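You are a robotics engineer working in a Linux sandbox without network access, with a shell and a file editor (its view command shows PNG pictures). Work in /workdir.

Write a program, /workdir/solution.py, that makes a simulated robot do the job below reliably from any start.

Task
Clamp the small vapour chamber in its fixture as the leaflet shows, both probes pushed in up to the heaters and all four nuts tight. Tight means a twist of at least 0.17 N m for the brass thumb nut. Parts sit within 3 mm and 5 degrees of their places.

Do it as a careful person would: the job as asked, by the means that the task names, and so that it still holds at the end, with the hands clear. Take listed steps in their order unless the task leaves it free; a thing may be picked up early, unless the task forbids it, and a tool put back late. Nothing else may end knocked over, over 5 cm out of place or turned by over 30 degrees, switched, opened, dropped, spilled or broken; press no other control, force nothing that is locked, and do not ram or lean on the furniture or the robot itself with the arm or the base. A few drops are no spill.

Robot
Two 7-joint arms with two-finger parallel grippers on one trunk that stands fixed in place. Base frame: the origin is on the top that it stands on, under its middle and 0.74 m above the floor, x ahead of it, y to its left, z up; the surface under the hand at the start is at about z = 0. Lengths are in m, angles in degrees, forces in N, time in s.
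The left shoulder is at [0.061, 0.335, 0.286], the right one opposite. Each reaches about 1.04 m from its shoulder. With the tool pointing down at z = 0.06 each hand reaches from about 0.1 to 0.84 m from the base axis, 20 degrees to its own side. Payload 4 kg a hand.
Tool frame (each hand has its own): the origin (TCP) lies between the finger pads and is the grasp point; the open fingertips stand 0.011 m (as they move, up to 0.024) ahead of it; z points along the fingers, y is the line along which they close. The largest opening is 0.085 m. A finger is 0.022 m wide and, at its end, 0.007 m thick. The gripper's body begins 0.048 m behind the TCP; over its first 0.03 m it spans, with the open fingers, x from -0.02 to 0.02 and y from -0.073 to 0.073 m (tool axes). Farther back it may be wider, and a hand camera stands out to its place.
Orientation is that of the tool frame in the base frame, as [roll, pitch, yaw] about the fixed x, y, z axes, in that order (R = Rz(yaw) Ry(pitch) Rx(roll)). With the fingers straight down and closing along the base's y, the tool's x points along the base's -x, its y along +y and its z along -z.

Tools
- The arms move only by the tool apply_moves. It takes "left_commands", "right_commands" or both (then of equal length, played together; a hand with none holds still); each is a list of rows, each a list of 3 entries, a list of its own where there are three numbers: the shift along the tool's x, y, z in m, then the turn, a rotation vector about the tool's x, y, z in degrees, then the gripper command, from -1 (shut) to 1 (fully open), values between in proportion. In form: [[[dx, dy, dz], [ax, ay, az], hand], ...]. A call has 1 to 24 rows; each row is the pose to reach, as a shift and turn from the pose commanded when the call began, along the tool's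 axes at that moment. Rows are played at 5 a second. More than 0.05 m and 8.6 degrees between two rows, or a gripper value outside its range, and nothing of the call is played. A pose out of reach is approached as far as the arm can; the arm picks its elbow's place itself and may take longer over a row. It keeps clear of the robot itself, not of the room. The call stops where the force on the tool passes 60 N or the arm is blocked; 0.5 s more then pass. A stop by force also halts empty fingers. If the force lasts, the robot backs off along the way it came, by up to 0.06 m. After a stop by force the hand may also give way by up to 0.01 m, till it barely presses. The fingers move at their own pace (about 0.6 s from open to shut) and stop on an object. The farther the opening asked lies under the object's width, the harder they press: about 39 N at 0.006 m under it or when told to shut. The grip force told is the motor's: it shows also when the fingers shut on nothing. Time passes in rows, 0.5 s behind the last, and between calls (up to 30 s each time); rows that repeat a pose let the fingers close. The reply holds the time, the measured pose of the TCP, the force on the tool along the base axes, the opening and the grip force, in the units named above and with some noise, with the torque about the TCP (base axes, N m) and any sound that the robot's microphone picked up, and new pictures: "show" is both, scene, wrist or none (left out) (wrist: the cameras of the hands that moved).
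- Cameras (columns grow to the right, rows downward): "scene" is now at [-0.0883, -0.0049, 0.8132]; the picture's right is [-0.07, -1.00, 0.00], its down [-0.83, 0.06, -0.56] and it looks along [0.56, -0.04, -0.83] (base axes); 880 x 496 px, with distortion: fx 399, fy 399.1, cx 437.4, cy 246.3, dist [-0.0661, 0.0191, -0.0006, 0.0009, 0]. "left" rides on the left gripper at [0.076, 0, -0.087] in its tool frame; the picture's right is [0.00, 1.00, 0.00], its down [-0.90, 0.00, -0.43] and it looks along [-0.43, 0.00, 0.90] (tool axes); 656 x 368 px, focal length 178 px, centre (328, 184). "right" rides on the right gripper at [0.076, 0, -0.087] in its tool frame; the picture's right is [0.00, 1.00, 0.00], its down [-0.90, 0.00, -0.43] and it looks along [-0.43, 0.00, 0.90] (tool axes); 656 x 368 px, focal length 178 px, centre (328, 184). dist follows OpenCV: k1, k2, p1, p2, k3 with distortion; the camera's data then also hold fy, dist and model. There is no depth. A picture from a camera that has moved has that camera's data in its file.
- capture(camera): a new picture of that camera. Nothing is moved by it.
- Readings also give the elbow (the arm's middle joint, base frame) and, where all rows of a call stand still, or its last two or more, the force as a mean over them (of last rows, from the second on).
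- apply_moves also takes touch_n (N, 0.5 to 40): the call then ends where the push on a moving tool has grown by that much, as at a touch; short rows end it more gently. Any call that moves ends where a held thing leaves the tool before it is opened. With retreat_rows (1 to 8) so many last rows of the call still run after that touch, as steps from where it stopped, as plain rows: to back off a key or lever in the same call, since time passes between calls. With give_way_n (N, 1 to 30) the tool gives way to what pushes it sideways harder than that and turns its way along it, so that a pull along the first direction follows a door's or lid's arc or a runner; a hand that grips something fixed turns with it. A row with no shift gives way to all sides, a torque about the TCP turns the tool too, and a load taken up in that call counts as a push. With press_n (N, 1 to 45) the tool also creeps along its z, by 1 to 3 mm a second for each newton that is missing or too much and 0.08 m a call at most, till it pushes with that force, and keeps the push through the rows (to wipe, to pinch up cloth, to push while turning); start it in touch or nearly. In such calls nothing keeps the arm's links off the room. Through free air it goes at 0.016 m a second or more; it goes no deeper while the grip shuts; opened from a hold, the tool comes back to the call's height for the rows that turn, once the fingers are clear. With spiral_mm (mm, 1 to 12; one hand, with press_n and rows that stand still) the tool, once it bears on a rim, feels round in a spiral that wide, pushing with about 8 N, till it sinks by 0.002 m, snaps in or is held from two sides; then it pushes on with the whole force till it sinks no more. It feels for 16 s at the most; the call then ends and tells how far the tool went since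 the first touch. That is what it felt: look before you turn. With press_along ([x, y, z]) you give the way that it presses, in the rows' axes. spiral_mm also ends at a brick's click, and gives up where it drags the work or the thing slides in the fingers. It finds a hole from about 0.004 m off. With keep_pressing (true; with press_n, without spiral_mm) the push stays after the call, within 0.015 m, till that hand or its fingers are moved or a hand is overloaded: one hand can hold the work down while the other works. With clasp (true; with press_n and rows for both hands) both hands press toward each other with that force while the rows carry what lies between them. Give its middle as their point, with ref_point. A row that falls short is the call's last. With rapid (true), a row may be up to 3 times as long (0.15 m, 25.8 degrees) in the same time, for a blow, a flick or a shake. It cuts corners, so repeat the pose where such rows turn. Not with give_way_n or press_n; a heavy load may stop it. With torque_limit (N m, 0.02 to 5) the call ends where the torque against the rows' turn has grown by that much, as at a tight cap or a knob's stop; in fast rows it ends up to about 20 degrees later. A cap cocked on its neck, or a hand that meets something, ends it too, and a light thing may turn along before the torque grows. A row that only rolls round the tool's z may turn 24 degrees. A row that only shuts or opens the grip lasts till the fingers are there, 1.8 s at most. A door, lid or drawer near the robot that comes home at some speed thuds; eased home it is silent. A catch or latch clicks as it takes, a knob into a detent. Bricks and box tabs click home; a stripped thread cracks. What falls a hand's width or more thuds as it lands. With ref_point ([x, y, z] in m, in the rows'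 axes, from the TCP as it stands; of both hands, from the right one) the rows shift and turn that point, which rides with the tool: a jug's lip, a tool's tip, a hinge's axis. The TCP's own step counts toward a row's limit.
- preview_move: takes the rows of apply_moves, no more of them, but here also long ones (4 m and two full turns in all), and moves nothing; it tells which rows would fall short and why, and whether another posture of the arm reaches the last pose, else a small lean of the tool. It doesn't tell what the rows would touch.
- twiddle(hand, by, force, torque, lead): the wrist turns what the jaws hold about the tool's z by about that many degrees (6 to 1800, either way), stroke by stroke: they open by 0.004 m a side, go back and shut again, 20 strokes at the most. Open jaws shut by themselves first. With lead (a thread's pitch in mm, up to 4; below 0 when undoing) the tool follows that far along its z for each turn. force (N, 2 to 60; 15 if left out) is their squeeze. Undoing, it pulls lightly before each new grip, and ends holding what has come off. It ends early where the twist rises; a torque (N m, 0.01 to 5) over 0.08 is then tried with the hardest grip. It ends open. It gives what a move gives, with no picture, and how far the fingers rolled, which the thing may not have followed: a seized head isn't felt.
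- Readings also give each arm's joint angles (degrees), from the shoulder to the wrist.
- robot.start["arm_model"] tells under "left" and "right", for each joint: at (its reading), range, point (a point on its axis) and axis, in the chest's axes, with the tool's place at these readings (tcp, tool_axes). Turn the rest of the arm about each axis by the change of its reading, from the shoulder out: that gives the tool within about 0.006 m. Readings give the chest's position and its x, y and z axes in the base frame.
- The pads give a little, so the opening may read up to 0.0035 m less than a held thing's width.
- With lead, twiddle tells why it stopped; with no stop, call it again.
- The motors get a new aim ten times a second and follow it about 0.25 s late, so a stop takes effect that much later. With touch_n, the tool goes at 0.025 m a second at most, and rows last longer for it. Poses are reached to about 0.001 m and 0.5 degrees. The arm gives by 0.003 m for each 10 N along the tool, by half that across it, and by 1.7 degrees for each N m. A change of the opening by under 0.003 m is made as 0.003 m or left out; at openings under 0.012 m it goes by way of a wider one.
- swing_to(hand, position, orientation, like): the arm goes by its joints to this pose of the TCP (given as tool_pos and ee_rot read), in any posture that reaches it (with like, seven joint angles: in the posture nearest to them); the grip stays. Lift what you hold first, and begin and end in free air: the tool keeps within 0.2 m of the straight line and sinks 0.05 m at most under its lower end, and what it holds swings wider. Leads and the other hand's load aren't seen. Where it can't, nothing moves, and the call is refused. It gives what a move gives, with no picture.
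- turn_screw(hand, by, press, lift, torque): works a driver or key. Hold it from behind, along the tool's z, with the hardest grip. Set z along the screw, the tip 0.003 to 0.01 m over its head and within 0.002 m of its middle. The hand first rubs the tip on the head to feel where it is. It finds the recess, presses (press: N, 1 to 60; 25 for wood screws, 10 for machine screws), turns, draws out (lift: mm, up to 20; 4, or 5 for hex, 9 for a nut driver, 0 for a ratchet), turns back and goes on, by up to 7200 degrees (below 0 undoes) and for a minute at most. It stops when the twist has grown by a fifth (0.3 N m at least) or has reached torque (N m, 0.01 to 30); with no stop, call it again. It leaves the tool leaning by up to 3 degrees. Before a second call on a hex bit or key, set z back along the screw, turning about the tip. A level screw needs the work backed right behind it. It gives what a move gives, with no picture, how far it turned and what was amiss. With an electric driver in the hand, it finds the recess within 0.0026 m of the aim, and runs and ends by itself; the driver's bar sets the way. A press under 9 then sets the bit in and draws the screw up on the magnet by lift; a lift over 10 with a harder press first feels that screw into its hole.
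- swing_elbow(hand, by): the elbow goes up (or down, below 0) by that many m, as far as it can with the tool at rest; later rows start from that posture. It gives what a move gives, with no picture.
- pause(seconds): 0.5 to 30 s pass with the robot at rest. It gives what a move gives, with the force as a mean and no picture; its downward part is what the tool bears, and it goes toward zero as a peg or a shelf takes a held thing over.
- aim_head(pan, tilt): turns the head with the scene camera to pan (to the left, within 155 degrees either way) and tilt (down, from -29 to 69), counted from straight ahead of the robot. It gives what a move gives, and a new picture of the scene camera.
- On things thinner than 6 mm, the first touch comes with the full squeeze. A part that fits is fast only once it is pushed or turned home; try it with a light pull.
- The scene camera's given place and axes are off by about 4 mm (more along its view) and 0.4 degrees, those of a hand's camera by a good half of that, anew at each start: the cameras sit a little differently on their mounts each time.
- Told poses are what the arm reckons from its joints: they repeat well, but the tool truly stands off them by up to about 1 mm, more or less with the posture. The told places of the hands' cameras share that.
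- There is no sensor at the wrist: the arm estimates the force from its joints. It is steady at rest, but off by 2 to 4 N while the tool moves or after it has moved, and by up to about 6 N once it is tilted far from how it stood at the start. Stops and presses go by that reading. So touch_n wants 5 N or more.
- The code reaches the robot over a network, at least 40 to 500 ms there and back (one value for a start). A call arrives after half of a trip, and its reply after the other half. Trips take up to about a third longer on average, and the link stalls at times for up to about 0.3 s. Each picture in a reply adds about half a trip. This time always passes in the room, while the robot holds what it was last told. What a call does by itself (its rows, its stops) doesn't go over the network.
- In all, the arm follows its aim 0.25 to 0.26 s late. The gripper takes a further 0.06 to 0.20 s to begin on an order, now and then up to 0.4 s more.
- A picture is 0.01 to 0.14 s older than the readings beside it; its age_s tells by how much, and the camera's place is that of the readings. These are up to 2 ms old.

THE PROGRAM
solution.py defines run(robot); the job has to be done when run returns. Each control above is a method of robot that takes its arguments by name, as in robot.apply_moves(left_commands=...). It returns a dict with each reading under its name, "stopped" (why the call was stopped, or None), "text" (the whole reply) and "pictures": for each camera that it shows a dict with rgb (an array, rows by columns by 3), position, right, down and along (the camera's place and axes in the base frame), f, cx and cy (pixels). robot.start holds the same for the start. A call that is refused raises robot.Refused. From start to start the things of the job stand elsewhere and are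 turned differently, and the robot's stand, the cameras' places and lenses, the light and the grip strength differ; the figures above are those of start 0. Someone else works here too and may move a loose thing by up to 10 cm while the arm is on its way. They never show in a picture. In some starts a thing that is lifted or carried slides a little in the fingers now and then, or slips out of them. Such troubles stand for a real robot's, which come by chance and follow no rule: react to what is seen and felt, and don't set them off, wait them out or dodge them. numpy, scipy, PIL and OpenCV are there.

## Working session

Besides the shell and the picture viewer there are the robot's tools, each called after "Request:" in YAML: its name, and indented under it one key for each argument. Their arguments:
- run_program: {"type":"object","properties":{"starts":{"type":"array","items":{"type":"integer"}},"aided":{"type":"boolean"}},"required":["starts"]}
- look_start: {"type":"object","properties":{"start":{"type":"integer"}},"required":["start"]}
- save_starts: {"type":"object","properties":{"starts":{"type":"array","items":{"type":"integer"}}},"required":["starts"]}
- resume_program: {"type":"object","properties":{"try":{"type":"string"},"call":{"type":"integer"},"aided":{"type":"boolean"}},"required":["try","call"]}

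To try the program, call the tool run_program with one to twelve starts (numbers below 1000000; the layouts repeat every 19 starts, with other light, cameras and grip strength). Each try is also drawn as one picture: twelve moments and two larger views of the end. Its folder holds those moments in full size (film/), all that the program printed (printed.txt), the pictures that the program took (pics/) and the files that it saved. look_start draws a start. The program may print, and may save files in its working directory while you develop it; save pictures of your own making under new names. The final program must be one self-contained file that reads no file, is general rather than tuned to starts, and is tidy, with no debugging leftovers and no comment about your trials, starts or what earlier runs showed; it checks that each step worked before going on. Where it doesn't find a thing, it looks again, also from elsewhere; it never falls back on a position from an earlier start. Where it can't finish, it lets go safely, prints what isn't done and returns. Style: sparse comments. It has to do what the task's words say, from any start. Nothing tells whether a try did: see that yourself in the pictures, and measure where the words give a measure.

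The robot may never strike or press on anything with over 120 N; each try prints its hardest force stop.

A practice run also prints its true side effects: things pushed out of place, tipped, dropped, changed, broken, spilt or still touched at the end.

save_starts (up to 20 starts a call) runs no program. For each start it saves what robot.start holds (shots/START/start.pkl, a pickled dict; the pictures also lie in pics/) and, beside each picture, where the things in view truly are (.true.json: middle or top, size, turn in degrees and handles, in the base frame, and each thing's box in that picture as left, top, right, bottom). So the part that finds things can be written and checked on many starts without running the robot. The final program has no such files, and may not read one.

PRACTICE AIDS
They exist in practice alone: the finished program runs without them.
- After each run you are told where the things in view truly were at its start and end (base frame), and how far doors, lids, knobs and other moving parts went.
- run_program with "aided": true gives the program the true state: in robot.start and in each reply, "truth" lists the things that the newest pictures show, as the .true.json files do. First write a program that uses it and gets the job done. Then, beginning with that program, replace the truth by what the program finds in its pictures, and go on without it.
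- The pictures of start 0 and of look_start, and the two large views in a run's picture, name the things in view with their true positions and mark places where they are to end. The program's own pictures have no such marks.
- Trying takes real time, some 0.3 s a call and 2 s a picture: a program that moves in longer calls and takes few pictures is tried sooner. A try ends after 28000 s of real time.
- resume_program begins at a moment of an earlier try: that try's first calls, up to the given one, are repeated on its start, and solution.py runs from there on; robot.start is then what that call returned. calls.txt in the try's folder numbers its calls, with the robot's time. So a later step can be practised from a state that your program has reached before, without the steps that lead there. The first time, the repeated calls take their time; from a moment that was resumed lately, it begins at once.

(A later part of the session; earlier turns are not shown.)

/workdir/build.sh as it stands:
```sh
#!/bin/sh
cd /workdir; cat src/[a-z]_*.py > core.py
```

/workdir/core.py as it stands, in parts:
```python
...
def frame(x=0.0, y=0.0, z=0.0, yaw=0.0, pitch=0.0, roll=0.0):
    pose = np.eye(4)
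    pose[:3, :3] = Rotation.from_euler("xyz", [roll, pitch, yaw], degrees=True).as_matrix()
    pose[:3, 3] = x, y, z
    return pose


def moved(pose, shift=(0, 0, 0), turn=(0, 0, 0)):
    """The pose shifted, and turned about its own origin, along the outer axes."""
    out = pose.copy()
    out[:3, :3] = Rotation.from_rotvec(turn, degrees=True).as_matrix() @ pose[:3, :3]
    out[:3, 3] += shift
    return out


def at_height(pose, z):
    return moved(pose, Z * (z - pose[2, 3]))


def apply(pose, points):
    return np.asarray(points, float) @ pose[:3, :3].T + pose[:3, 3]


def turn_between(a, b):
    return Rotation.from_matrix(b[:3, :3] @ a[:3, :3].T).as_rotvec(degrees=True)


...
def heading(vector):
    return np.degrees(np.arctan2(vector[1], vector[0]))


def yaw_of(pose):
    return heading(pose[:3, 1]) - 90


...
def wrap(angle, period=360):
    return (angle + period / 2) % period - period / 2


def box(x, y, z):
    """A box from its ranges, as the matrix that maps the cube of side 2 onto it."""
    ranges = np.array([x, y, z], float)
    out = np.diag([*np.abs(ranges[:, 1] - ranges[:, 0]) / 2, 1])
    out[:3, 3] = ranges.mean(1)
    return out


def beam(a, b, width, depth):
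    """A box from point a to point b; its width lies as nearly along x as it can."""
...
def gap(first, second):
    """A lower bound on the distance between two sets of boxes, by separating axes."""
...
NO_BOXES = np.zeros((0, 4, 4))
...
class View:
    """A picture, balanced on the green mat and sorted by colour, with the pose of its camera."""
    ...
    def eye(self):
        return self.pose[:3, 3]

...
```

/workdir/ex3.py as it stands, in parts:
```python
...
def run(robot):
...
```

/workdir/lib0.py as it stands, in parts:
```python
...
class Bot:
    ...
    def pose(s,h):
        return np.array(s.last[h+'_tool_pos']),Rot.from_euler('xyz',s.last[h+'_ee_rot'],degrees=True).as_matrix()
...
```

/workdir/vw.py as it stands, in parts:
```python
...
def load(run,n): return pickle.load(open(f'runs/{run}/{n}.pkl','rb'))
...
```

View /workdir/shots/6/pics/000_scene.png

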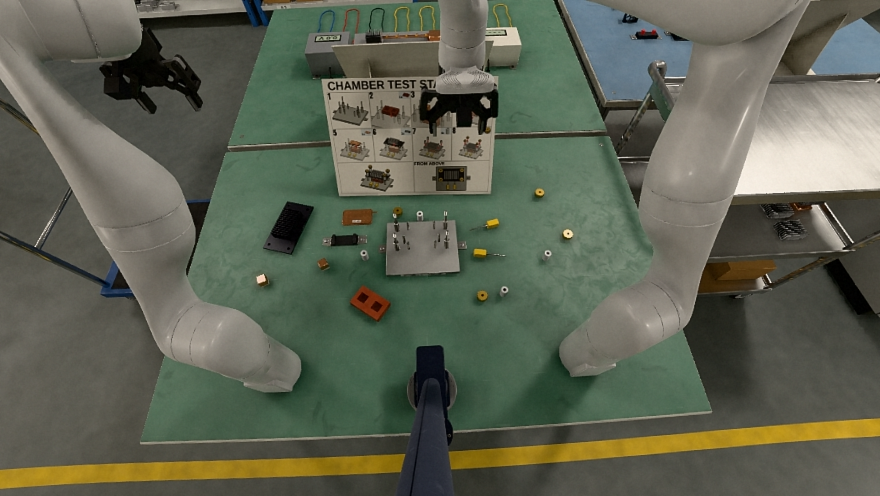

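```bash
cd /workdir && ls tmp runs runs/004_start6 | head -150; python -c "
import json
for t in json.load(open('shots/6/pics/000_scene.true.json'))['things']: print(t)
"
```

```text
runs:
002_start6
003_start6
004_start6

runs/004_start6:
calls.txt
film
film.png
left0.pkl
left1.pkl
left10.pkl
left11.pkl
left2.pkl
left3.pkl
left4.pkl
left5.pkl
left6.pkl
left7.pkl
left8.pkl
left9.pkl
pics
printed.txt
right0.pkl
right1.pkl
right10.pkl
right11.pkl
right2.pkl
right3.pkl
right4.pkl
right5.pkl
right6.pkl
right7.pkl
right8.pkl
right9.pkl
solution.py

tmp:
a.png
ab.py
b.png
cams.py
col.py
col2.py
det.py
fx.py
fx2.py
fx3.py
lay.py
sc0.png
sc1.png
sc2.png
sc3.png
sc4.png
xA.npy
xB.npy
{'name': 'heater cradle', 'centre': [0.202, 0.136, 0.009], 'size': [0.08, 0.05, 0.018], 'yaw': -125.0, 'tilt': 0, 'foot_top_z': [0.0, 0.018], 'box': [350, 285, 391, 322]}
{'name': 'copper heater', 'centre': [0.272, 0.401, 0.012], 'size': [0.02, 0.02, 0.023], 'yaw': 112.0, 'tilt': 0, 'foot_top_z': [0.0, 0.023], 'box': [257, 274, 269, 288]}
{'name': 'thermocouple probe', 'centre': [0.317, -0.159, 0.008], 'size': [0.016, 0.08, 0.016], 'yaw': 170.0, 'tilt': 0, 'foot_top_z': [0.0, 0.016], 'box': [473, 249, 506, 257]}
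{'name': 'copper heater', 'centre': [0.308, 0.255, 0.012], 'size': [0.02, 0.02, 0.023], 'yaw': -153.0, 'tilt': 0, 'foot_top_z': [0.0, 0.023], 'box': [317, 258, 329, 271]}
{'name': 'thermocouple probe', 'centre': [0.4, -0.152, 0.008], 'size': [0.016, 0.08, 0.016], 'yaw': 15.0, 'tilt': 0, 'foot_top_z': [0.0, 0.016], 'box': [469, 219, 499, 231]}
{'name': 'small vapour chamber', 'centre': [0.451, 0.174, 0.002], 'size': [0.094, 0.05, 0.004], 'yaw': -90.0, 'tilt': 0, 'foot_top_z': [0.0, 0.005], 'box': [342, 209, 378, 226]}
{'name': 'flanged heat sink', 'centre': [0.428, 0.361, 0.016], 'size': [0.15, 0.08, 0.032], 'yaw': -16.0, 'tilt': 0, 'foot_top_z': [0.0, 0.032], 'box': [263, 201, 314, 255]}
{'name': 'spacer sleeve', 'centre': [0.303, -0.299, 0.013], 'size': [0.016, 0.016, 0.026], 'yaw': -100.0, 'tilt': 0, 'foot_top_z': [0.0, 0.026], 'box': [542, 251, 551, 261]}
{'name': 'spacer sleeve', 'centre': [0.328, 0.154, 0.013], 'size': [0.016, 0.016, 0.026], 'yaw': 135.0, 'tilt': 0, 'foot_top_z': [0.0, 0.026], 'box': [361, 250, 369, 261]}
{'name': 'spacer sleeve', 'centre': [0.213, -0.179, 0.013], 'size': [0.016, 0.016, 0.026], 'yaw': 161.0, 'tilt': 0, 'foot_top_z': [0.0, 0.026], 'box': [500, 286, 508, 297]}
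{'name': 'spacer sleeve', 'centre': [0.436, 0.013, 0.013], 'size': [0.016, 0.016, 0.026], 'yaw': 40.0, 'tilt': 0, 'foot_top_z': [0.0, 0.026], 'box': [417, 211, 423, 221]}
{'name': 'brass thumb nut', 'centre': [0.361, -0.366, 0.009], 'size': [0.025, 0.025, 0.017], 'yaw': 100.0, 'tilt': 0, 'foot_top_z': [0.0, 0.017], 'box': [562, 230, 572, 239]}
{'name': 'brass thumb nut', 'centre': [0.456, 0.071, 0.009], 'size': [0.025, 0.025, 0.017], 'yaw': -77.0, 'tilt': 0, 'foot_top_z': [0.0, 0.017], 'box': [393, 207, 402, 216]}
{'name': 'brass thumb nut', 'centre': [0.496, -0.318, 0.009], 'size': [0.025, 0.025, 0.017], 'yaw': -21.0, 'tilt': 0, 'foot_top_z': [0.0, 0.017], 'box': [534, 188, 545, 198]}
{'name': 'brass thumb nut', 'centre': [0.206, -0.127, 0.009], 'size': [0.025, 0.025, 0.017], 'yaw': -5.0, 'tilt': 0, 'foot_top_z': [0.0, 0.017], 'box': [477, 291, 488, 302]}
{'name': 'test stack leaflet', 'centre': [0.61, 0.022, 0.133], 'size': [0.42, 0.193, 0.265], 'yaw': -92.0, 'tilt': 0, 'foot_top_z': [0.0, 0.265], 'box': [320, 76, 499, 196]}
```

```bash
cd /workdir && cat runs/004_start6/printed.txt | cut -c1-220 | tail -62; tail -30 runs/004_start6/calls.txt | cut -c1-260; ls runs/004_start6/pics | head; ls runs/003_start6/pics | head; python -c "
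import pickle
d=pickle.load(open('shots/6/start.pkl','rb'))
print(d['arm_model']['left']); print([k for k in d])
"
```

```text
{'stopped': None, 'right hand would fall short': 'row 2, 3 (row 2: joint 4 at its end (1 is at the shoulder); short by 0.227 m and 0.0 degrees; another posture of the arm reaches the last pose)', 'pictures': {}}
right hand would fall short: row 2, 3 (row 2: joint 4 at its end (1 is at the shoulder); short by 0.227 m and 0.0 degrees; another posture of the arm reaches the last pose)
None every row is in reach
right 0 0 [-0.2  0.1 -0.1] [0.  0.  0.1] [33.0, 36.3, -18.5, 94.3, 13.8, 51.7, 123.3] [1.4, -1.7, -1.2]
right 0 0 [0.4 0.  0.4] [0.  0.  0.1] [32.4, 29.7, -19.4, 86.7, 10.4, 65.4, 126.3] [-1.1, -1.5, 0.1]
right 0 0 [ 0.2 -0.2 -0.5] [-0.  -0.1 -0.4] [39.1, 30.9, -19.1, 104.9, 13.5, 46.4, 114.6] [-0.7, -1.9, -1.0]
right 0 25 [-0.8  0.6  0.1] [-0.   0.2  0.3] [66.7, 23.0, -1.0, 116.4, 40.2, 37.6, 81.0] [1.7, -1.3, -0.2]
right 90 0 [0.9 0.  0.6] [ 0.   0.  -0.2] [20.1, 52.3, -63.0, 91.8, 49.6, 67.7, 175.5] [-0.8, -1.0, -2.0]
right 90 0 [ 0.7  0.3 -0.7] [ 0. -0.  0.] [68.6, 31.5, 28.9, 105.3, -19.8, 48.2, -119.9] [-0.6, 0.2, -1.5]
right 90 0 [-0.2 -0.8  0.9] [-0. -0.  0.] [73.6, 30.5, 30.8, 86.8, -16.4, 67.2, -129.9] [1.2, -1.0, 1.5]
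right 180 0 [ 0.1  0.1 -0.2] [-0.2  0.2  0.1] [60.0, 27.4, 5.7, 108.8, -3.9, 44.2, -52.1] [-0.1, 0.8, -0.8]
right 180 0 [-0.4 -0.4 -0.3] [ 0.2 -0.1  0. ] [54.6, 30.8, 7.3, 102.4, -5.2, 46.9, -44.7] [-0.6, -1.7, -0.2]
right -90 0 [-0.6  0.5  0. ] [ 0. -0. -0.] [32.0, 28.1, -17.8, 109.8, 11.9, 43.9, 33.5] [0.4, -1.0, 1.2]
right -90 0 [0.4 0.  0.3] [-0.  -0.  -0.1] [39.4, 33.3, -17.3, 99.7, 12.5, 48.9, 27.6] [-1.2, -2.2, -1.3]
right -90 20 [ 0.   0.1 -0.2] [-0.   -0.09 -0.07] [50.1, 39.7, -12.4, 83.3, 18.1, 76.3, 21.8] [0.5, -2.3, -0.2]
right -90 0 [ 0.6 -0.1  0.4] [-0.2  0.3 -0. ] [16.9, 9.8, -14.4, 107.2, 2.7, 63.7, 57.7] [0.6, -1.6, -0.2]
right -90 0 [ 0.2 -0.1 -0.1] [ 0.  -0.2 -0. ] [-10.1, 3.8, 3.6, 113.9, -0.3, 62.1, 103.8] [0.4, -0.9, -1.1]
left 0 0 [-0.4  0.2 -0.2] [0.2 0.  0.1] [23.3, 37.2, -30.8, 97.0, 23.0, 52.4, 116.7] [-0.6, 1.7, 1.4]
left 0 0 [0.  0.2 0.1] [ 0.  -0.2  0.1] [20.7, 30.5, -34.6, 89.6, 18.6, 65.6, 120.5] [-0.5, -0.1, 0.1]
left 0 0 [-0.6  0.4  0. ] [ 0.1  0.2 -0.4] [27.6, 31.9, -32.9, 107.7, 22.9, 47.2, 108.0] [1.0, 0.2, 0.9]
left 0 25 [ 0.9  0.2 -0.1] [-0.18 -0.    0.32] [52.3, 22.3, -17.7, 119.6, 49.9, 40.4, 72.1] [-0.2, -0.4, 0.9]
left 90 0 [-0.2 -0.5  0.9] [ 0.  -0.1  0.1] [35.8, 25.5, -9.1, 112.8, 6.0, 42.1, 41.3] [-1.3, -1.0, 1.6]
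left 90 0 [-0.3 -0.1 -0.5] [ 0.1 -0.1  0.1] [43.0, 30.7, -9.2, 103.4, 6.7, 46.4, 34.4] [-1.6, 0.7, 1.1]
left 90 0 [0.2 0.4 0.4] [-0.1  0.2 -0.5] [35.6, 17.1, -8.5, 105.0, 2.6, 58.2, 45.3] [-0.2, -1.2, 0.6]
left 180 0 [ 0.9 -0.7 -1. ] [ 0.1 -0.1  0.2] [61.1, 25.7, 9.4, 112.3, -5.9, 42.4, -48.5] [0.2, 0.4, 1.8]
left 180 0 [-0.6  0.9  0.4] [0.1 0.  0.2] [54.3, 29.2, 9.4, 105.5, -6.2, 45.8, -41.9] [-1.8, 0.6, 0.1]
left -90 0 [-0.3 -0.7 -0.2] [-0.3  0.  -0.1] [74.4, 36.2, 33.7, 98.1, -24.5, 53.0, -120.7] [-1.5, -0.2, 1.9]
left -90 0 [0.9 0.1 0.7] [ 0.2 -0.1 -0.1] [71.1, 30.7, 34.7, 108.3, -22.8, 48.0, -114.6] [-2.0, -0.8, 0.6]
left -90 20 [-0.1  0.7  0.2] [ 0.1  -0.19 -0.13] [55.0, 21.1, 23.5, 118.5, -42.3, 38.2, -90.5] [-1.2, -1.1, -1.8]
left -90 0 [-0.1  0.1 -1.4] [-0.2  0.3  0.3] [60.2, 9.6, 36.5, 109.1, -6.7, 63.5, -111.4] [-0.2, -2.0, -0.4]
left -90 0 [0.  0.1 0.2] [ 0.  -0.1  0.1] [33.8, 4.1, 50.9, 115.0, -3.6, 62.4, -71.3] [0.4, -1.8, 0.4]
right -90 0 [ 0.1  0.4 -0.1] [ 0.1 -0.1  0.1] [19.8, 16.8, -5.6, 136.0, 3.5, 27.2, 61.8] [0.2, -1.5, -1.9]
right -90 0 [ 0.2 -0.8  0.1] [ 0.1 -0.1  0.1] [19.5, 16.8, -5.6, 136.1, 3.5, 27.1, 62.1] [0.6, -1.4, -1.7]
right -90 0 [0.3 0.4 0. ] [ 0.1  0.3 -0.3] [19.4, 17.0, -5.7, 135.7, 3.2, 27.7, 62.0] [1.2, -1.4, -1.4]
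right -90 0 [0.1 0.3 0. ] [ 0.  -0.3  0.3] [19.9, 16.7, -5.6, 136.2, 3.7, 27.0, 61.7] [0.8, -0.9, -0.9]
right -90 0 [-0.3 -0.3  0. ] [-0.4  0.3 -0.2] [20.2, 17.0, -5.3, 135.6, 3.9, 27.9, 61.0] [1.2, -0.9, -1.4]
right -90 0 [ 0.   0.6 -0.1] [ 0.1  0.2 -0.2] [19.5, 17.1, -5.7, 135.7, 3.3, 27.6, 62.0] [-1.3, -1.4, -0.7]
right -90 0 [ 0.3 -0.6  0.8] [ 0.  -0.3  0.3] [19.5, 16.7, -5.6, 136.0, 3.7, 27.2, 62.1] [-1.2, -0.7, -1.2]
right -90 0 [ 0.1  0.4 -0.4] [ 0.1  0.2 -0.2] [19.4, 17.1, -5.7, 135.7, 3.3, 27.5, 61.9] [0.1, -1.4, -0.9]
right -90 0 [-0.9 -0.5 -0.5] [ 0.  -0.3  0.3] [19.7, 16.8, -5.6, 136.4, 3.8, 26.8, 61.8] [-1.3, -2.5, 0.6]
right -90 0 [0.  0.4 0.5] [ 0.1  0.2 -0.2] [19.5, 16.9, -5.8, 135.8, 3.3, 27.7, 61.9] [-0.1, -2.8, 0.5]
right -90 0 [-0.4  0.1 -0.4] [-0.  -0.1 -0.2] [20.5, 20.5, -4.8, 137.6, 4.6, 22.0, 60.5] [-0.5, -2.1, -3.4]
right -90 0 [ 0.4 -0.3 -0.2] [ 0.  -0.1  0.3] [21.2, 24.3, -4.0, 138.7, 5.7, 17.0, 60.0] [-0.7, -1.7, -0.3]
right -90 0 [-0.2  0.   0.4] [-0.  -0.1 -0.2] [21.9, 26.1, -3.3, 139.3, 5.9, 14.6, 59.2] [0.5, -1.6, -0.4]
STOP stopped in row 10 (right hand): the force on the tool changed by as much as was asked; the commanded pose now lies on the row's line, as far along as the tool got
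1 0.0852 [0.2998, -0.2199, 0.0108] [-0.1, -1.6, 2.0]
[0.2998, -0.2199, 0.0108] [-0.3, -1.5, 1.2]
STOP stopped in row 7 (right hand): the force on the tool changed by as much as was asked; the commanded pose now lies on the row's line, as far along as the tool got
0.3 0.0553 [0.3005, -0.2202, 0.0197] [1.0, -1.4, 0.9]
[0.3004, -0.2203, 0.0198] [0.8, -1.6, -0.2]
STOP stopped in row 6 (right hand): the force on the tool changed by as much as was asked; the commanded pose now lies on the row's line, as far along as the tool got
-0.5 0.0213 [0.3, -0.2198, 0.024] [-2.6, 0.5, 0.7]
[0.3, -0.2198, 0.024] [-2.6, 0.3, 0.0]
52 70.0 s capture
53 71.4 s apply_moves
54 71.5 s capture
55 73.1 s apply_moves
56 73.1 s capture
57 74.9 s apply_moves
58 77.0 s apply_moves
59 79.2 s apply_moves
60 80.1 s apply_moves
61 81.1 s apply_moves
62 82.0 s apply_moves
63 83.0 s apply_moves
64 83.9 s apply_moves
65 84.9 s apply_moves
66 85.8 s apply_moves
67 86.8 s apply_moves
68 87.7 s apply_moves
69 88.7 s apply_moves
70 89.6 s apply_moves
71 90.6 s apply_moves
72 92.1 s apply_moves
73 94.8 s apply_moves
74 95.8 s pause
75 97.3 s apply_moves
76 99.3 s apply_moves
77 100.4 s pause
78 101.9 s apply_moves
79 103.6 s apply_moves
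80 104.7 s pause
81 105.8 s apply_moves
000_left.json
000_left.png
000_right.json
000_right.png
000_scene.json
000_scene.png
004_right.json
004_right.png
006_right.json
006_right.png
000_left.json
000_left.png
000_right.json
000_right.png
000_scene.json
000_scene.png
006_right.json
006_right.png
009_right.json
009_right.png
{'at': [15.13, 24.02, 53.74, 74.98, -19.07, 90.2, -144.05], 'range': [[-175.0, 175.0], [-126.0, 126.0], [-175.0, 175.0], [2.0, 145.0], [-175.0, 175.0], [-117.0, 117.0], [-175.0, 175.0]], 'point': [[0.06, 0.33, -0.1283], [0.0614, 0.3352, 0.0], [0.1457, 0.319, 0.1922], [0.232, 0.2918, 0.3823], [0.4041, 0.4095, 0.381], [0.4899, 0.4716, 0.3815], [0.4899, 0.4717, 0.214]], 'axis': [[0.0, 0.0, -1.0], [0.261, 0.9653, 0.0], [0.393, -0.1063, 0.9134], [-0.5565, 0.7632, 0.3282], [0.8088, 0.588, 0.0041], [-0.588, 0.8088, 0.0016], [-0.0004, 0.0017, -1.0]], 'slides': [False, False, False, False, False, False, False], 'tcp': [0.4898, 0.472, 0.072], 'tool_axes': [[-1.0, -0.0012, 0.0004], [-0.0012, 1.0, 0.0017], [-0.0004, 0.0017, -1.0]]}
['stopped', 'text', 'time', 'left_tool_pos', 'left_ee_rot', 'left_force', 'left_moment', 'left_gripper_width', 'left_finger_force', 'left_joint angles', 'left_elbow', 'right_tool_pos', 'right_ee_rot', 'right_force', 'right_moment', 'right_gripper_width', 'right_finger_force', 'right_joint angles', 'right_elbow', 'chest position', 'chest axes', 'head pan, tilt', 'pictures', 'arm_model']
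```

```bash
cd /workdir && cat > src/c_motion.py <<'EOF'


# ---------------------------------------------------------------- arms

DOWN = np.diag([-1.0, 1, -1, 1])
CAMERA = frame(75.7, 0, -86.3) @ frame(pitch=-25.5) @ frame(yaw=90)
WIDEST = 85
UPPER_ARM, FOREARM, WRIST = 421, 314, 309.5
TRUNK = np.array([box((-70, 45), (-35, 35), (0, 900)), box((-55, 55), (-50, 50), (0, 25))])
PALM = [box((-38, 38), (-38, 38), (-130, -66)), box((-45, 45), (-45, 45), (-WRIST - 40, -130)),
        box((38, 106), (-23, 23), (-124, -78)), box((-58, -38), (-25, 25), (-128, -78)),
        box((38, 90), (-48, 48), (-192, -133))]


class Trouble(Exception):
    """A step did not go as it should."""


def tool(x, y, z, yaw, pitch=0.0):
    return frame(x, y, z, yaw, -pitch) @ DOWN


def backed(pose, by):
    return pose @ frame(z=-by)


def tips(width):
    """How far the fingertips stand ahead of the TCP."""
    return np.sqrt(57.15 ** 2 - (width / 2 - 5.4) ** 2) - 32.7


def hand(width):
    """The gripper as boxes in the tool frame; the first two are the pads."""
    half, tip = width / 2, tips(width)
    finger = [(11, half, half + 7.5, tip - 38, tip), (9, half + 7.5, half + 15, tip - 38, tip - 5),
              (19, half, half + 31, tip - 58, tip - 38)]
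    return np.array([box((-x, x), (s * a, s * b), (top, end)) for x, a, b, top, end in finger for s in (1, -1)]
                    + [box((-20, 20), (-max(63, half + 31), max(63, half + 31)), (-90, min(-48, tip - 58)))] + PALM)


def between(a, b, step=45.0, turn=8.0, spin=0.0):
    """Poses on the straight way from a to b, with so many degrees of it as a turn about the upright."""
    rest = turn_between(a, moved(b, turn=-spin * Z))
    shift = b[:3, 3] - a[:3, 3]
    count = int(max(1, np.ceil(norm(shift) / step), np.ceil((abs(spin) + norm(rest)) / turn)))
    return [moved(moved(a, shift * k / count, rest * k / count), turn=spin * k / count * Z) for k in range(1, count + 1)]


class Arm:
    """One arm. It keeps the commanded pose, since rows count from that."""

    def __init__(self, robot, side):
        self.robot, self.side = robot, side
        self.sign = 1 if side == "left" else -1
        self.shoulder = 1000 * np.add(robot.start["arm_model"][side]["point"][1], robot.start["chest position"])
        self.mount = np.eye(4)
        self.load = NO_BOXES
        self.read(robot.start)
        self.aim, self.opening = self.pose, min(WIDEST, self.width)

    def read(self, reply):
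        roll, pitch, yaw = reply[f"{self.side}_ee_rot"]
        self.pose = frame(*np.multiply(reply[f"{self.side}_tool_pos"], 1000), yaw, pitch, roll)
        self.width = 1000 * reply[f"{self.side}_gripper_width"]
        self.force = np.array(reply[f"{self.side}_force"])
        self.joints = np.array(reply[f"{self.side}_joint angles"])
        self.elbow = np.multiply(reply[f"{self.side}_elbow"], 1000)
        self.reply = reply

    def rows(self, poses):
        steps = [inv(self.aim) @ pose for pose in poses]
        grip = float(np.clip(2 * self.opening / WIDEST - 1, -1, 1))
        return {f"{self.side}_commands": [[(step[:3, 3] / 1000).tolist(), turn_between(np.eye(4), step).tolist(), grip]
                                          for step in steps]}

    def play(self, poses, **options):
        """Goes through the poses and tells whether it got to the last."""
        for first in range(0, len(poses), 20):
            some = poses[first:first + 20]
            self.read(self.robot.apply_moves(**self.rows(some), **options))
            off = norm(self.pose[:3, 3] - some[-1][:3, 3]) > 8 or norm(turn_between(self.pose, some[-1])) > 3
            if self.reply["stopped"] or off or "press_n" in options:
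                self.aim = self.pose
                return False
            self.aim = some[-1]
        return True

    def move(self, pose, step=45.0, **options):
        return self.play(between(self.aim, pose, step) + [pose], **options)

    def grip(self, opening):
        self.opening = opening
        self.play([self.aim] * 2)

    def look(self):
        reply = self.robot.capture(camera=self.side)
        self.read(reply)
        view = View(reply["pictures"][self.side], self.pose @ hand(self.width)[:7])
        view.pose, view.tool = view.told @ self.mount, self.pose
        return view

    def links(self, pose, swivel=0.0):
        """The elbow and the wrist for a pose of the tool, the elbow swung so far from its highest."""
        wrist = apply(pose, -WRIST * Z)
        span = norm(wrist - self.shoulder)
        along = (wrist - self.shoulder) / span
        up = Z - along * along[2] - 1e-3 * X
        up = Rotation.from_rotvec(swivel * along, degrees=True).apply(up / norm(up))
        middle = np.clip((span ** 2 + UPPER_ARM ** 2 - FOREARM ** 2) / (2 * span), -UPPER_ARM, UPPER_ARM)
        return self.shoulder + middle * along + np.sqrt(UPPER_ARM ** 2 - middle ** 2) * up, wrist

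    def slack(self, pose):
        """How far, in mm or degrees, a pose lies within the arm's reach."""
        elbow, wrist = self.links(pose)
        span = norm(wrist - self.shoulder)
        bend = np.degrees(np.arccos(np.clip((wrist - elbow) @ pose[:3, 2] / FOREARM, -1, 1)))
        return min(span - 255, 726 - span, 3 * (113 - bend), 3 * (gap(self.limbs(pose), TRUNK) - 5))

    def limbs(self, pose):
        elbow, wrist = self.links(pose)
        return np.array([beam(self.shoulder, elbow, 95, 95), beam(elbow, wrist, 85, 85)])

    def roll(self, pose):
        """About where the last joint stands for a pose, from 0 to 360 over its range."""
        return (yaw_of(pose) - heading(apply(pose, -WRIST * Z) - self.shoulder)) % 360

    def spin(self, a, b):
        """The turn about the upright from pose a to pose b that keeps the last joint within its range."""
        start = self.roll(a)
        if np.allclose(a, self.aim):
            start += 360 * round((180 - self.sign * self.joints[6] - start) / 360)
        swing = wrap(heading(apply(b, -WRIST * Z) - self.shoulder) - heading(apply(a, -WRIST * Z) - self.shoulder))
        return self.roll(b) - start + swing

    def reaches(self, poses):
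        """Whether the robot's own preview passes these poses."""
        for count in (24, 12, 6):
            some = poses[::-max(1, -(-len(poses) // count))][::-1]
            try:
                return f"{self.side} hand would fall short" not in self.robot.preview_move(**self.rows(some))
            except self.robot.Refused:
                continue
        return False
EOF
python - <<'EOF'
import subprocess; subprocess.run('/workdir/build.sh',shell=True)
import sys; sys.path.insert(0,'/workdir')
from core import *
import pickle
np.set_printoptions(precision=3,suppress=True,linewidth=200)
for i in range(4):
    d=pickle.load(open(f'/workdir/shots/{i}/start.pkl','rb'))
    class R: start=d
    for s in 'left','right':
        a=Arm(R,s); v=View(d['pictures'][s]); e=inv(a.pose@CAMERA)@v.told
        print(a.shoulder,e[:3,3],turn_between(np.eye(4),e),a.elbow,a.links(a.pose)[0],a.slack(a.pose),a.roll(a.pose),180-a.sign*a.joints[6])
EOF
```

```text
[ 60.8 335.3 285.8] [ 0.35  -0.416  0.058] [0.021 0.052 0.146] [217.9 316.9 674.9] [182.817 264.167 682.221] 75.0 30.181103512242203 40.69999999999999
[  57.1 -334.4  285.8] [0.6   0.632 0.301] [0.014 0.069 0.133] [ 206.  -440.1  665. ] [ 165.337 -318.355  692.128] 75.0 351.59215154285795 328.8
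[ 61.4 335.2 285.7] [-0.5   -0.486  0.322] [ 0.052  0.01  -0.001] [136. 313. 699.] [117.361 290.755 700.435] 74.93255901282357 38.28832078548516 42.400000000000006
[  57.6 -334.7  285.7] [ 0.732 -0.093 -0.266] [ 0.032  0.096 -0.031] [ 253.8 -433.2  645.1] [ 196.486 -301.607  681.546] 75.0 346.7253844514629 320.8
[ 55.1 332.1 285.9] [-0.2    0.283  0.8  ] [0.009 0.088 0.038] [143.1 555.  632. ] [ 87.596 335.904 705.423] 75.0 353.4002198850109 34.900000000000006
[  62.5 -334.8  285.9] [-0.4   -0.64  -0.748] [0.057 0.063 0.083] [ 147.3 -291.   696. ] [ 132.615 -274.569  696.473] 75.0 319.46809867534034 316.8
[ 61.1 335.3 285.8] [-0.05  -0.592  0.197] [ 0.034  0.025 -0.128] [220.1 302.8 674.2] [187.36  257.368 679.612] 75.0 31.626249940030746 40.80000000000001
[  56.3 -333.9  285.8] [0.6   0.765 0.254] [ 0.034  0.063 -0.091] [ 229.  -508.   628.1] [ 155.282 -323.645  694.663] 75.0 354.1045596497073 317.8
```

```bash
cd /workdir && cat runs/004_start6/pics/004_right.json; echo; head -12 runs/004_start6/calls.txt; cat > tmp/ex4.py <<'EOF'


import pickle
np.set_printoptions(precision=2, suppress=True, linewidth=200)
def goto(arm, pose):
    ok = arm.play(between(arm.aim, pose, spin=arm.spin(arm.aim, pose)) + [pose])
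    print('goto', ok, (arm.pose - pose)[:3, 3], turn_between(pose, arm.pose), arm.joints, arm.force)
def run(robot):
    a = Arm(robot, 'left')
    T = tool(300, 150, 120, 60)
    goto(a, T)
    for i in range(5): goto(a, T)
    for i in range(3):
        a.read(robot.pause(seconds=0.5)); print('pause', (a.pose - T)[:3, 3], turn_between(T, a.pose))
    for d in (0.3, 0.6, 0.9, 1.2, 0.9, 0.6, 0.3, 0): goto(a, moved(T, X * d))
    for z in (100, 80, 60, 80, 100, 120): goto(a, at_height(T, z))
    for k in range(3):
        goto(a, tool(250, 100, 200, 120)); goto(a, T)
    C = frame(202, 136, 9, -125)
    for yaw in (90, -90):
        for pitch, back, z in ((0, 0, 50), (20, 15, 45)):
            P = C @ frame(yaw=yaw) @ tool(-back, 0, z, 0, pitch)
            goto(a, at_height(P, 120)); goto(a, P); a.look(); goto(a, at_height(P, 120))
EOF
./build.sh; cat core.py tmp/ex4.py > solution.py
```

```text
{"position": [0.3244, 0.0114, 0.2095], "right": [-0.0019, 1.0, 0.0012], "down": [0.9035, 0.0011, 0.4287], "along": [0.4287, 0.0019, -0.9035], "f": 177.5, "cx": 328.0, "cy": 184.0, "age_s": 0.101}
1 0.1 s preview_move
2 0.1 s preview_move
3 2.1 s apply_moves
4 2.1 s capture
5 3.7 s apply_moves
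6 3.7 s capture
7 5.3 s apply_moves
8 5.4 s capture
9 7.2 s apply_moves
10 7.2 s capture
11 10.6 s apply_moves
12 10.6 s capture
```

Request:
run_program:
  starts: [6]
  aided: true

```text
start 6: the program crashed; ended at 49 s after 33 calls; force stops 0; side effects: none; picture: runs/007_start6/film.png
truly, at the start (base frame, m): heater cradle middle [0.202, 0.136, 0.009], turned -125.0 degrees; copper heater middle [0.272, 0.401, 0.012], turned 112.0 degrees; thermocouple probe middle [0.317, -0.159, 0.008], turned 170.0 degrees; copper heater middle [0.308, 0.255, 0.012], turned -153.0 degrees; thermocouple probe middle [0.4, -0.152, 0.008], turned 15.0 degrees; small vapour chamber middle [0.451, 0.174, 0.002], turned -90.0 degrees; flanged heat sink middle [0.428, 0.361, 0.016], turned -16.0 degrees; spacer sleeve middle [0.303, -0.299, 0.013], turned -100.0 degrees; spacer sleeve middle [0.328, 0.154, 0.013], turned 135.0 degrees; spacer sleeve middle [0.213, -0.179, 0.013], turned 161.0 degrees; spacer sleeve middle [0.436, 0.013, 0.013], turned 40.0 degrees; brass thumb nut middle [0.361, -0.366, 0.009], turned 100.0 degrees; brass thumb nut middle [0.456, 0.071, 0.009], turned -77.0 degrees; brass thumb nut middle [0.496, -0.318, 0.009], turned -21.0 degrees; brass thumb nut middle [0.206, -0.127, 0.009], turned -5.0 degrees; test stack leaflet middle [0.61, 0.022, 0.133], turned -92.0 degrees
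truly, at the end (base frame, m): heater cradle middle [0.202, 0.136, 0.009], turned -125.0 degrees; copper heater middle [0.272, 0.401, 0.012], turned 112.0 degrees; thermocouple probe middle [0.317, -0.159, 0.008], turned 170.0 degrees; copper heater middle [0.308, 0.255, 0.012], turned -153.0 degrees; thermocouple probe middle [0.4, -0.152, 0.008], turned 15.0 degrees; small vapour chamber middle [0.451, 0.174, 0.002], turned -90.0 degrees; flanged heat sink middle [0.428, 0.361, 0.016], turned -16.0 degrees; spacer sleeve middle [0.303, -0.299, 0.013], turned -100.0 degrees; spacer sleeve middle [0.328, 0.154, 0.013], turned 135.0 degrees; spacer sleeve middle [0.213, -0.179, 0.013], turned 161.0 degrees; spacer sleeve middle [0.436, 0.013, 0.013], turned 40.0 degrees; brass thumb nut middle [0.361, -0.366, 0.009], turned 100.0 degrees; brass thumb nut middle [0.456, 0.071, 0.009], turned -77.0 degrees; brass thumb nut middle [0.496, -0.318, 0.009], turned -21.0 degrees; brass thumb nut middle [0.206, -0.127, 0.009], turned -5.0 degrees; test stack leaflet middle [0.61, 0.022, 0.133], turned -92.0 degrees
0.8  0.3]
goto True [ 0.3 -0.2  0.2] [ 0.17 -0.1   0.1 ] [ 27.8  17.5 -10.9 128.2   6.1  34.8  76.7] [-1.5  0.7  0.6]
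goto True [-0.3  0.2  0.1] [ 0.17 -0.1   0.1 ] [ 27.9  17.4 -10.9 128.3   6.1  34.7  76.6] [-0.8  0.7  0.7]
goto True [0.  0.2 0.1] [ 0.17 -0.1   0.1 ] [ 27.9  17.4 -10.9 128.3   6.   34.7  76.6] [-0.9  0.6  1. ]
goto True [-0.2 -0.3 -0.1] [ 0.17 -0.1   0.1 ] [ 28.7  20.4 -10.2 129.8   7.4  30.3  75.2] [-1.7  0.8  2. ]
goto True [-0.8 -0.2  0.6] [ 0.17 -0.1   0.1 ] [ 29.7  23.4  -9.2 131.2   8.8  26.   73.8] [-0.5  1.3  2.3]
goto True [-0.3 -0.2 -0.2] [ 0.17 -0.1   0.1 ] [ 30.8  26.8  -7.9 132.3  10.3  21.4  72.5] [-1.   0.3  1.4]
goto True [-0.4 -0.1  0.1] [ 0.17 -0.1   0.1 ] [ 29.4  23.5  -9.6 131.2   9.2  25.9  73.4] [-2.1  0.2 -1.5]
goto True [ 0.3 -0.3  0.7] [ 0.12 -0.19  0.1 ] [ 28.1  20.4 -11.  129.8   8.   30.4  74.6] [-1.7  0.  -1.8]
goto True [-0.1 -0.4  0.6] [ 0.17 -0.1   0.1 ] [ 27.   17.5 -12.2 128.2   6.7  34.9  75.9] [-2.7  0.3 -1.4]
goto True [-0.4 -1.1  0.2] [ 0.19 -0.12 -0.  ] [ 44.4   7.3  -6.8 120.8   1.3  52.1   8.1] [0.6 0.5 0.2]
goto True [-0.1 -0.4 -0.3] [ 0.06  0.31 -0.1 ] [ 28.3  17.5 -10.2 128.1   5.1  35.   77.9] [-1.2  0.7  1.4]
goto True [-0.3 -0.1  0.2] [ 0.14 -0.04 -0.  ] [ 46.2   7.1  -4.7 121.    0.9  52.    8.6] [-0.3  1.2  0.2]
goto True [ 0.2 -0.1  0. ] [0. 0. 0.] [ 29.4  17.3  -8.9 128.3   4.7  34.7  78.3] [-1.4 -1.7  2.3]
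goto True [ 0.  -0.7  0.1] [ 0.05 -0.09  0.  ] [ 47.2   7.1  -3.6 121.    0.7  51.9   8.8] [-0.7 -0.5 -0.4]
goto True [-0.4 -0.5  0.1] [-0.05 -0.09  0.  ] [ 28.3  17.3 -10.3 128.5   5.4  34.5  77.4] [-0.4 -1.7  2.1]
goto True [ 0.1 -0.3  0.5] [-0.19  0.25 -0.2 ] [ 21.   14.4 -37.7 137.2  16.   32.3 143.8] [0.6 0.  0.3]
goto True [ 0.  -0.1  0.3] [-0.06 -0.08 -0.2 ] [ 37.4  24.7 -20.7 142.4  31.3  16.6 128.6] [0.3 0.5 1.7]
Traceback (most recent call last):
  File "solution.py", line 732, in run
    goto(a, at_height(P, 120)); goto(a, P); a.look(); goto(a, at_height(P, 120))
                                            ~~~~~~^^
  File "solution.py", line 663, in look
    self.read(reply)
    ~~~~~~~~~^^^^^^^
  File "solution.py", line 628, in read
    roll, pitch, yaw = reply[f"{self.side}_ee_rot"]
                       ~~~~~^^^^^^^^^^^^^^^^^^^^^^^
KeyError: 'left_ee_rot'
```

```bash
cd /workdir && head -24 runs/007_start6/printed.txt | cut -c1-200; ls runs/007_start6/pics
```

```text
goto True [-0.1  0.1  0.3] [ 0.17 -0.1   0.1 ] [ 27.9  17.4 -10.9 128.3   6.   34.8  76.6] [-1.4  1.   0.6]
goto True [-0.1  0.1  0.1] [ 0.17 -0.1   0.1 ] [ 27.9  17.4 -10.9 128.3   6.   34.7  76.6] [-0.6  0.7  0.4]
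goto True [-0.1  0.1  0.1] [ 0.17 -0.1   0.1 ] [ 27.9  17.4 -10.9 128.3   6.   34.7  76.6] [-0.9  0.6  0.4]
goto True [-0.1  0.1  0.1] [ 0.17 -0.1   0.1 ] [ 27.9  17.4 -10.9 128.3   6.   34.7  76.6] [-0.8  0.8  0.2]
goto True [-0.1  0.1  0.1] [ 0.17 -0.1   0.1 ] [ 27.9  17.4 -10.9 128.3   6.   34.7  76.6] [-0.8  0.7  0.4]
goto True [-0.1  0.1  0.1] [ 0.17 -0.1   0.1 ] [ 27.9  17.4 -10.9 128.3   6.   34.7  76.6] [-0.5  0.7  0.3]
pause [-0.1  0.1  0.1] [ 0.17 -0.1   0.1 ]
pause [-0.1  0.1  0.1] [ 0.17 -0.1   0.1 ]
pause [-0.1  0.1  0.1] [ 0.17 -0.1   0.1 ]
goto True [-0.4  0.1  0.1] [ 0.17 -0.1   0.1 ] [ 27.9  17.4 -10.9 128.3   6.   34.7  76.6] [-0.6  0.4  0.1]
goto True [-0.7  0.1  0.1] [ 0.17 -0.1   0.1 ] [ 27.9  17.4 -10.9 128.3   6.   34.7  76.6] [-0.9  0.6  0.2]
goto True [ 0.  -0.2  0.2] [ 0.17 -0.1   0.1 ] [ 27.8  17.5 -10.9 128.2   6.   34.8  76.7] [-1.5  0.8  0.5]
goto True [-0.3 -0.2  0.2] [ 0.17 -0.1   0.1 ] [ 27.8  17.5 -10.9 128.2   6.1  34.8  76.7] [-1.6  0.7  0.5]
goto True [ 0.  -0.2  0.2] [ 0.17 -0.1   0.1 ] [ 27.8  17.5 -10.9 128.2   6.1  34.8  76.7] [-1.4  0.8  0.3]
goto True [ 0.3 -0.2  0.2] [ 0.17 -0.1   0.1 ] [ 27.8  17.5 -10.9 128.2   6.1  34.8  76.7] [-1.5  0.7  0.6]
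goto True [-0.3  0.2  0.1] [ 0.17 -0.1   0.1 ] [ 27.9  17.4 -10.9 128.3   6.1  34.7  76.6] [-0.8  0.7  0.7]
goto True [0.  0.2 0.1] [ 0.17 -0.1   0.1 ] [ 27.9  17.4 -10.9 128.3   6.   34.7  76.6] [-0.9  0.6  1. ]
goto True [-0.2 -0.3 -0.1] [ 0.17 -0.1   0.1 ] [ 28.7  20.4 -10.2 129.8   7.4  30.3  75.2] [-1.7  0.8  2. ]
goto True [-0.8 -0.2  0.6] [ 0.17 -0.1   0.1 ] [ 29.7  23.4  -9.2 131.2   8.8  26.   73.8] [-0.5  1.3  2.3]
goto True [-0.3 -0.2 -0.2] [ 0.17 -0.1   0.1 ] [ 30.8  26.8  -7.9 132.3  10.3  21.4  72.5] [-1.   0.3  1.4]
goto True [-0.4 -0.1  0.1] [ 0.17 -0.1   0.1 ] [ 29.4  23.5  -9.6 131.2   9.2  25.9  73.4] [-2.1  0.2 -1.5]
goto True [ 0.3 -0.3  0.7] [ 0.12 -0.19  0.1 ] [ 28.1  20.4 -11.  129.8   8.   30.4  74.6] [-1.7  0.  -1.8]
goto True [-0.1 -0.4  0.6] [ 0.17 -0.1   0.1 ] [ 27.   17.5 -12.2 128.2   6.7  34.9  75.9] [-2.7  0.3 -1.4]
goto True [-0.4 -1.1  0.2] [ 0.19 -0.12 -0.  ] [ 44.4   7.3  -6.8 120.8   1.3  52.1   8.1] [0.6 0.5 0.2]
000_left.json
000_left.png
000_right.json
000_right.png
000_scene.json
000_scene.png
040_left.json
040_left.png
```

```bash
cd /workdir && python - <<'EOF'
import re
p='src/c_motion.py'; s=open(p).read()
old=s[s.index("    def look(self):"):s.index("    def links(self")]
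new='''    def look(self):
        """A picture from the hand, its camera placed by the tool's reading and the measured mount."""
        view = View(self.robot.capture(camera=self.side)["pictures"][self.side], self.pose @ hand(self.width)[:7])
        view.tool = view.told @ inv(CAMERA)
        view.tool[:3, 3] = self.pose[:3, 3]
        view.told = view.tool @ CAMERA
        view.pose = view.told @ self.mount
        return view

'''
open(p,'w').write(s.replace(old,new))
EOF
cat > tmp/ex4.py <<'EOF'


import pickle
np.set_printoptions(precision=2, suppress=True, linewidth=200)
def goto(arm, pose):
    ok = arm.play(between(arm.aim, pose, spin=arm.spin(arm.aim, pose)) + [pose])
    print('goto', ok, (arm.pose - pose)[:3, 3], turn_between(pose, arm.pose), arm.joints, arm.force)
def run(robot):
    a = Arm(robot, 'right')
    b = Arm(robot, 'left')
    goto(b, tool(300,450,330,90))
    C = frame(202, 136, 9, -125)
    for yaw in (90, -90):
        for pitch, back, z in ((0, 0, 50), (20, 15, 45)):
            P = C @ frame(yaw=yaw) @ tool(-back, 0, z, 0, pitch)
            goto(a, at_height(P, 150)); goto(a, P); a.look(); goto(a, at_height(P, 150))
EOF
./build.sh; cat core.py tmp/ex4.py > solution.py
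```

```text
(no output)
```

Request:
run_program:
  starts: [6]
  aided: true

```text
start 6: the program ran to its end; ended at 31 s after 19 calls; force stops 0; side effects: none; picture: runs/008_start6/film.png
truly, at the start (base frame, m): heater cradle middle [0.202, 0.136, 0.009], turned -125.0 degrees; copper heater middle [0.272, 0.401, 0.012], turned 112.0 degrees; thermocouple probe middle [0.317, -0.159, 0.008], turned 170.0 degrees; copper heater middle [0.308, 0.255, 0.012], turned -153.0 degrees; thermocouple probe middle [0.4, -0.152, 0.008], turned 15.0 degrees; small vapour chamber middle [0.451, 0.174, 0.002], turned -90.0 degrees; flanged heat sink middle [0.428, 0.361, 0.016], turned -16.0 degrees; spacer sleeve middle [0.303, -0.299, 0.013], turned -100.0 degrees; spacer sleeve middle [0.328, 0.154, 0.013], turned 135.0 degrees; spacer sleeve middle [0.213, -0.179, 0.013], turned 161.0 degrees; spacer sleeve middle [0.436, 0.013, 0.013], turned 40.0 degrees; brass thumb nut middle [0.361, -0.366, 0.009], turned 100.0 degrees; brass thumb nut middle [0.456, 0.071, 0.009], turned -77.0 degrees; brass thumb nut middle [0.496, -0.318, 0.009], turned -21.0 degrees; brass thumb nut middle [0.206, -0.127, 0.009], turned -5.0 degrees; test stack leaflet middle [0.61, 0.022, 0.133], turned -92.0 degrees
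truly, at the end (base frame, m): heater cradle middle [0.202, 0.136, 0.009], turned -125.0 degrees; copper heater middle [0.272, 0.401, 0.012], turned 112.0 degrees; thermocouple probe middle [0.317, -0.159, 0.008], turned 170.0 degrees; copper heater middle [0.308, 0.255, 0.012], turned -153.0 degrees; thermocouple probe middle [0.4, -0.152, 0.008], turned 15.0 degrees; small vapour chamber middle [0.451, 0.174, 0.002], turned -90.0 degrees; flanged heat sink middle [0.428, 0.361, 0.016], turned -16.0 degrees; spacer sleeve middle [0.303, -0.299, 0.013], turned -100.0 degrees; spacer sleeve middle [0.328, 0.154, 0.013], turned 135.0 degrees; spacer sleeve middle [0.213, -0.179, 0.013], turned 161.0 degrees; spacer sleeve middle [0.436, 0.013, 0.013], turned 40.0 degrees; brass thumb nut middle [0.361, -0.366, 0.009], turned 100.0 degrees; brass thumb nut middle [0.456, 0.071, 0.009], turned -77.0 degrees; brass thumb nut middle [0.496, -0.318, 0.009], turned -21.0 degrees; brass thumb nut middle [0.206, -0.127, 0.009], turned -5.0 degrees; test stack leaflet middle [0.61, 0.022, 0.133], turned -92.0 degrees
goto True [ 0.2 -0.1  0. ] [-0.1 -0.2 -0.2] [  4.   -7.1  27.2 108.2   3.1  77.9 112.6] [1.1 0.2 2.3]
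goto True [-0.2  0.  -0.3] [-0.06 -0.08  0.  ] [ 64.3  33.9 -13.5  91.5   9.2  55.6  64.1] [-0.6 -0.7 -2.3]
goto True [0.2 0.2 0.2] [-0.  0.  0.] [ 65.2  42.1 -12.2  96.5  12.1  42.6  61.8] [ 1.2 -0.2  0.3]
goto True [0.  0.1 0.5] [ 0.08 -0.06  0.  ] [ 64.3  33.9 -13.5  91.5   9.1  55.7  64.3] [-0.8 -2.   1.5]
goto True [ 0.39 -0.1   0.3 ] [ 0.  -0.  -0.2] [82.1 40.3 -5.5 81.8 21.8 70.4 48.6] [ 0.4 -2.1 -0.8]
goto True [-0.31 -0.   -0.2 ] [-0.06 -0.08 -0.1 ] [82.6 48.5 -4.7 86.3 24.3 58.6 43.6] [-0.7 -3.2 -1.7]
goto True [ 0.09 -0.4   0.5 ] [ 0.06  0.08 -0.2 ] [82.  40.2 -5.5 81.9 21.8 70.3 48.6] [ 2.1 -1.6 -1. ]
goto True [-0.1  0.4  0.3] [ 0.08 -0.06 -0.1 ] [ 93.9  35.5  33.3  92.7 -22.   58.4 -88.9] [-0.8 -1.   0.1]
goto True [ 0.2 -1.1  0.1] [ 0.06  0.08 -0.  ] [ 91.4  43.5  29.5  97.9 -28.2  46.1 -83.8] [-1.2 -1.2  0.1]
goto True [ 0.  -0.3  1. ] [ 0.14  0.02 -0.  ] [ 94.   35.4  33.5  92.9 -22.1  58.3 -88.7] [ 0.2  0.3 -0.4]
goto True [ 0.31 -0.1   0.5 ] [ 0.04 -0.27  0.23] [ 73.8  32.9  22.9  98.6 -38.9  57.6 -65.6] [-1.3 -1.7 -0.6]
goto True [-0.09 -0.4  -0.4 ] [-0.06 -0.08 -0.2 ] [ 70.8  42.5  18.5 103.1 -47.7  46.2 -55.1] [-0.7 -2.1 -0.3]
goto True [ 0.31 -0.5   0.5 ] [ 0.02 -0.14 -0.13] [ 73.8  32.8  22.9  98.7 -39.   57.5 -65.9] [-0.7 -2.6 -0.4]
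```

```bash
cd /workdir && ls runs/008_start6/pics && python - <<'EOF'
import cv2,glob,numpy as np
fs=sorted(f for f in glob.glob('runs/008_start6/pics/*_right.png') if '000_' not in f)
ims=[cv2.resize(cv2.imread(f)[110:290,240:420],None,fx=3.5,fy=3.5,interpolation=cv2.INTER_CUBIC)[::-1,::-1] for f in fs]
cv2.imwrite('tmp/a.png',np.vstack([np.hstack(ims[:2]),np.hstack(ims[2:])]))
EOF
```

```text
000_left.json
000_left.png
000_right.json
000_right.png
000_scene.json
000_scene.png
006_right.json
006_right.png
011_right.json
011_right.png
017_right.json
017_right.png
022_right.json
022_right.png
```

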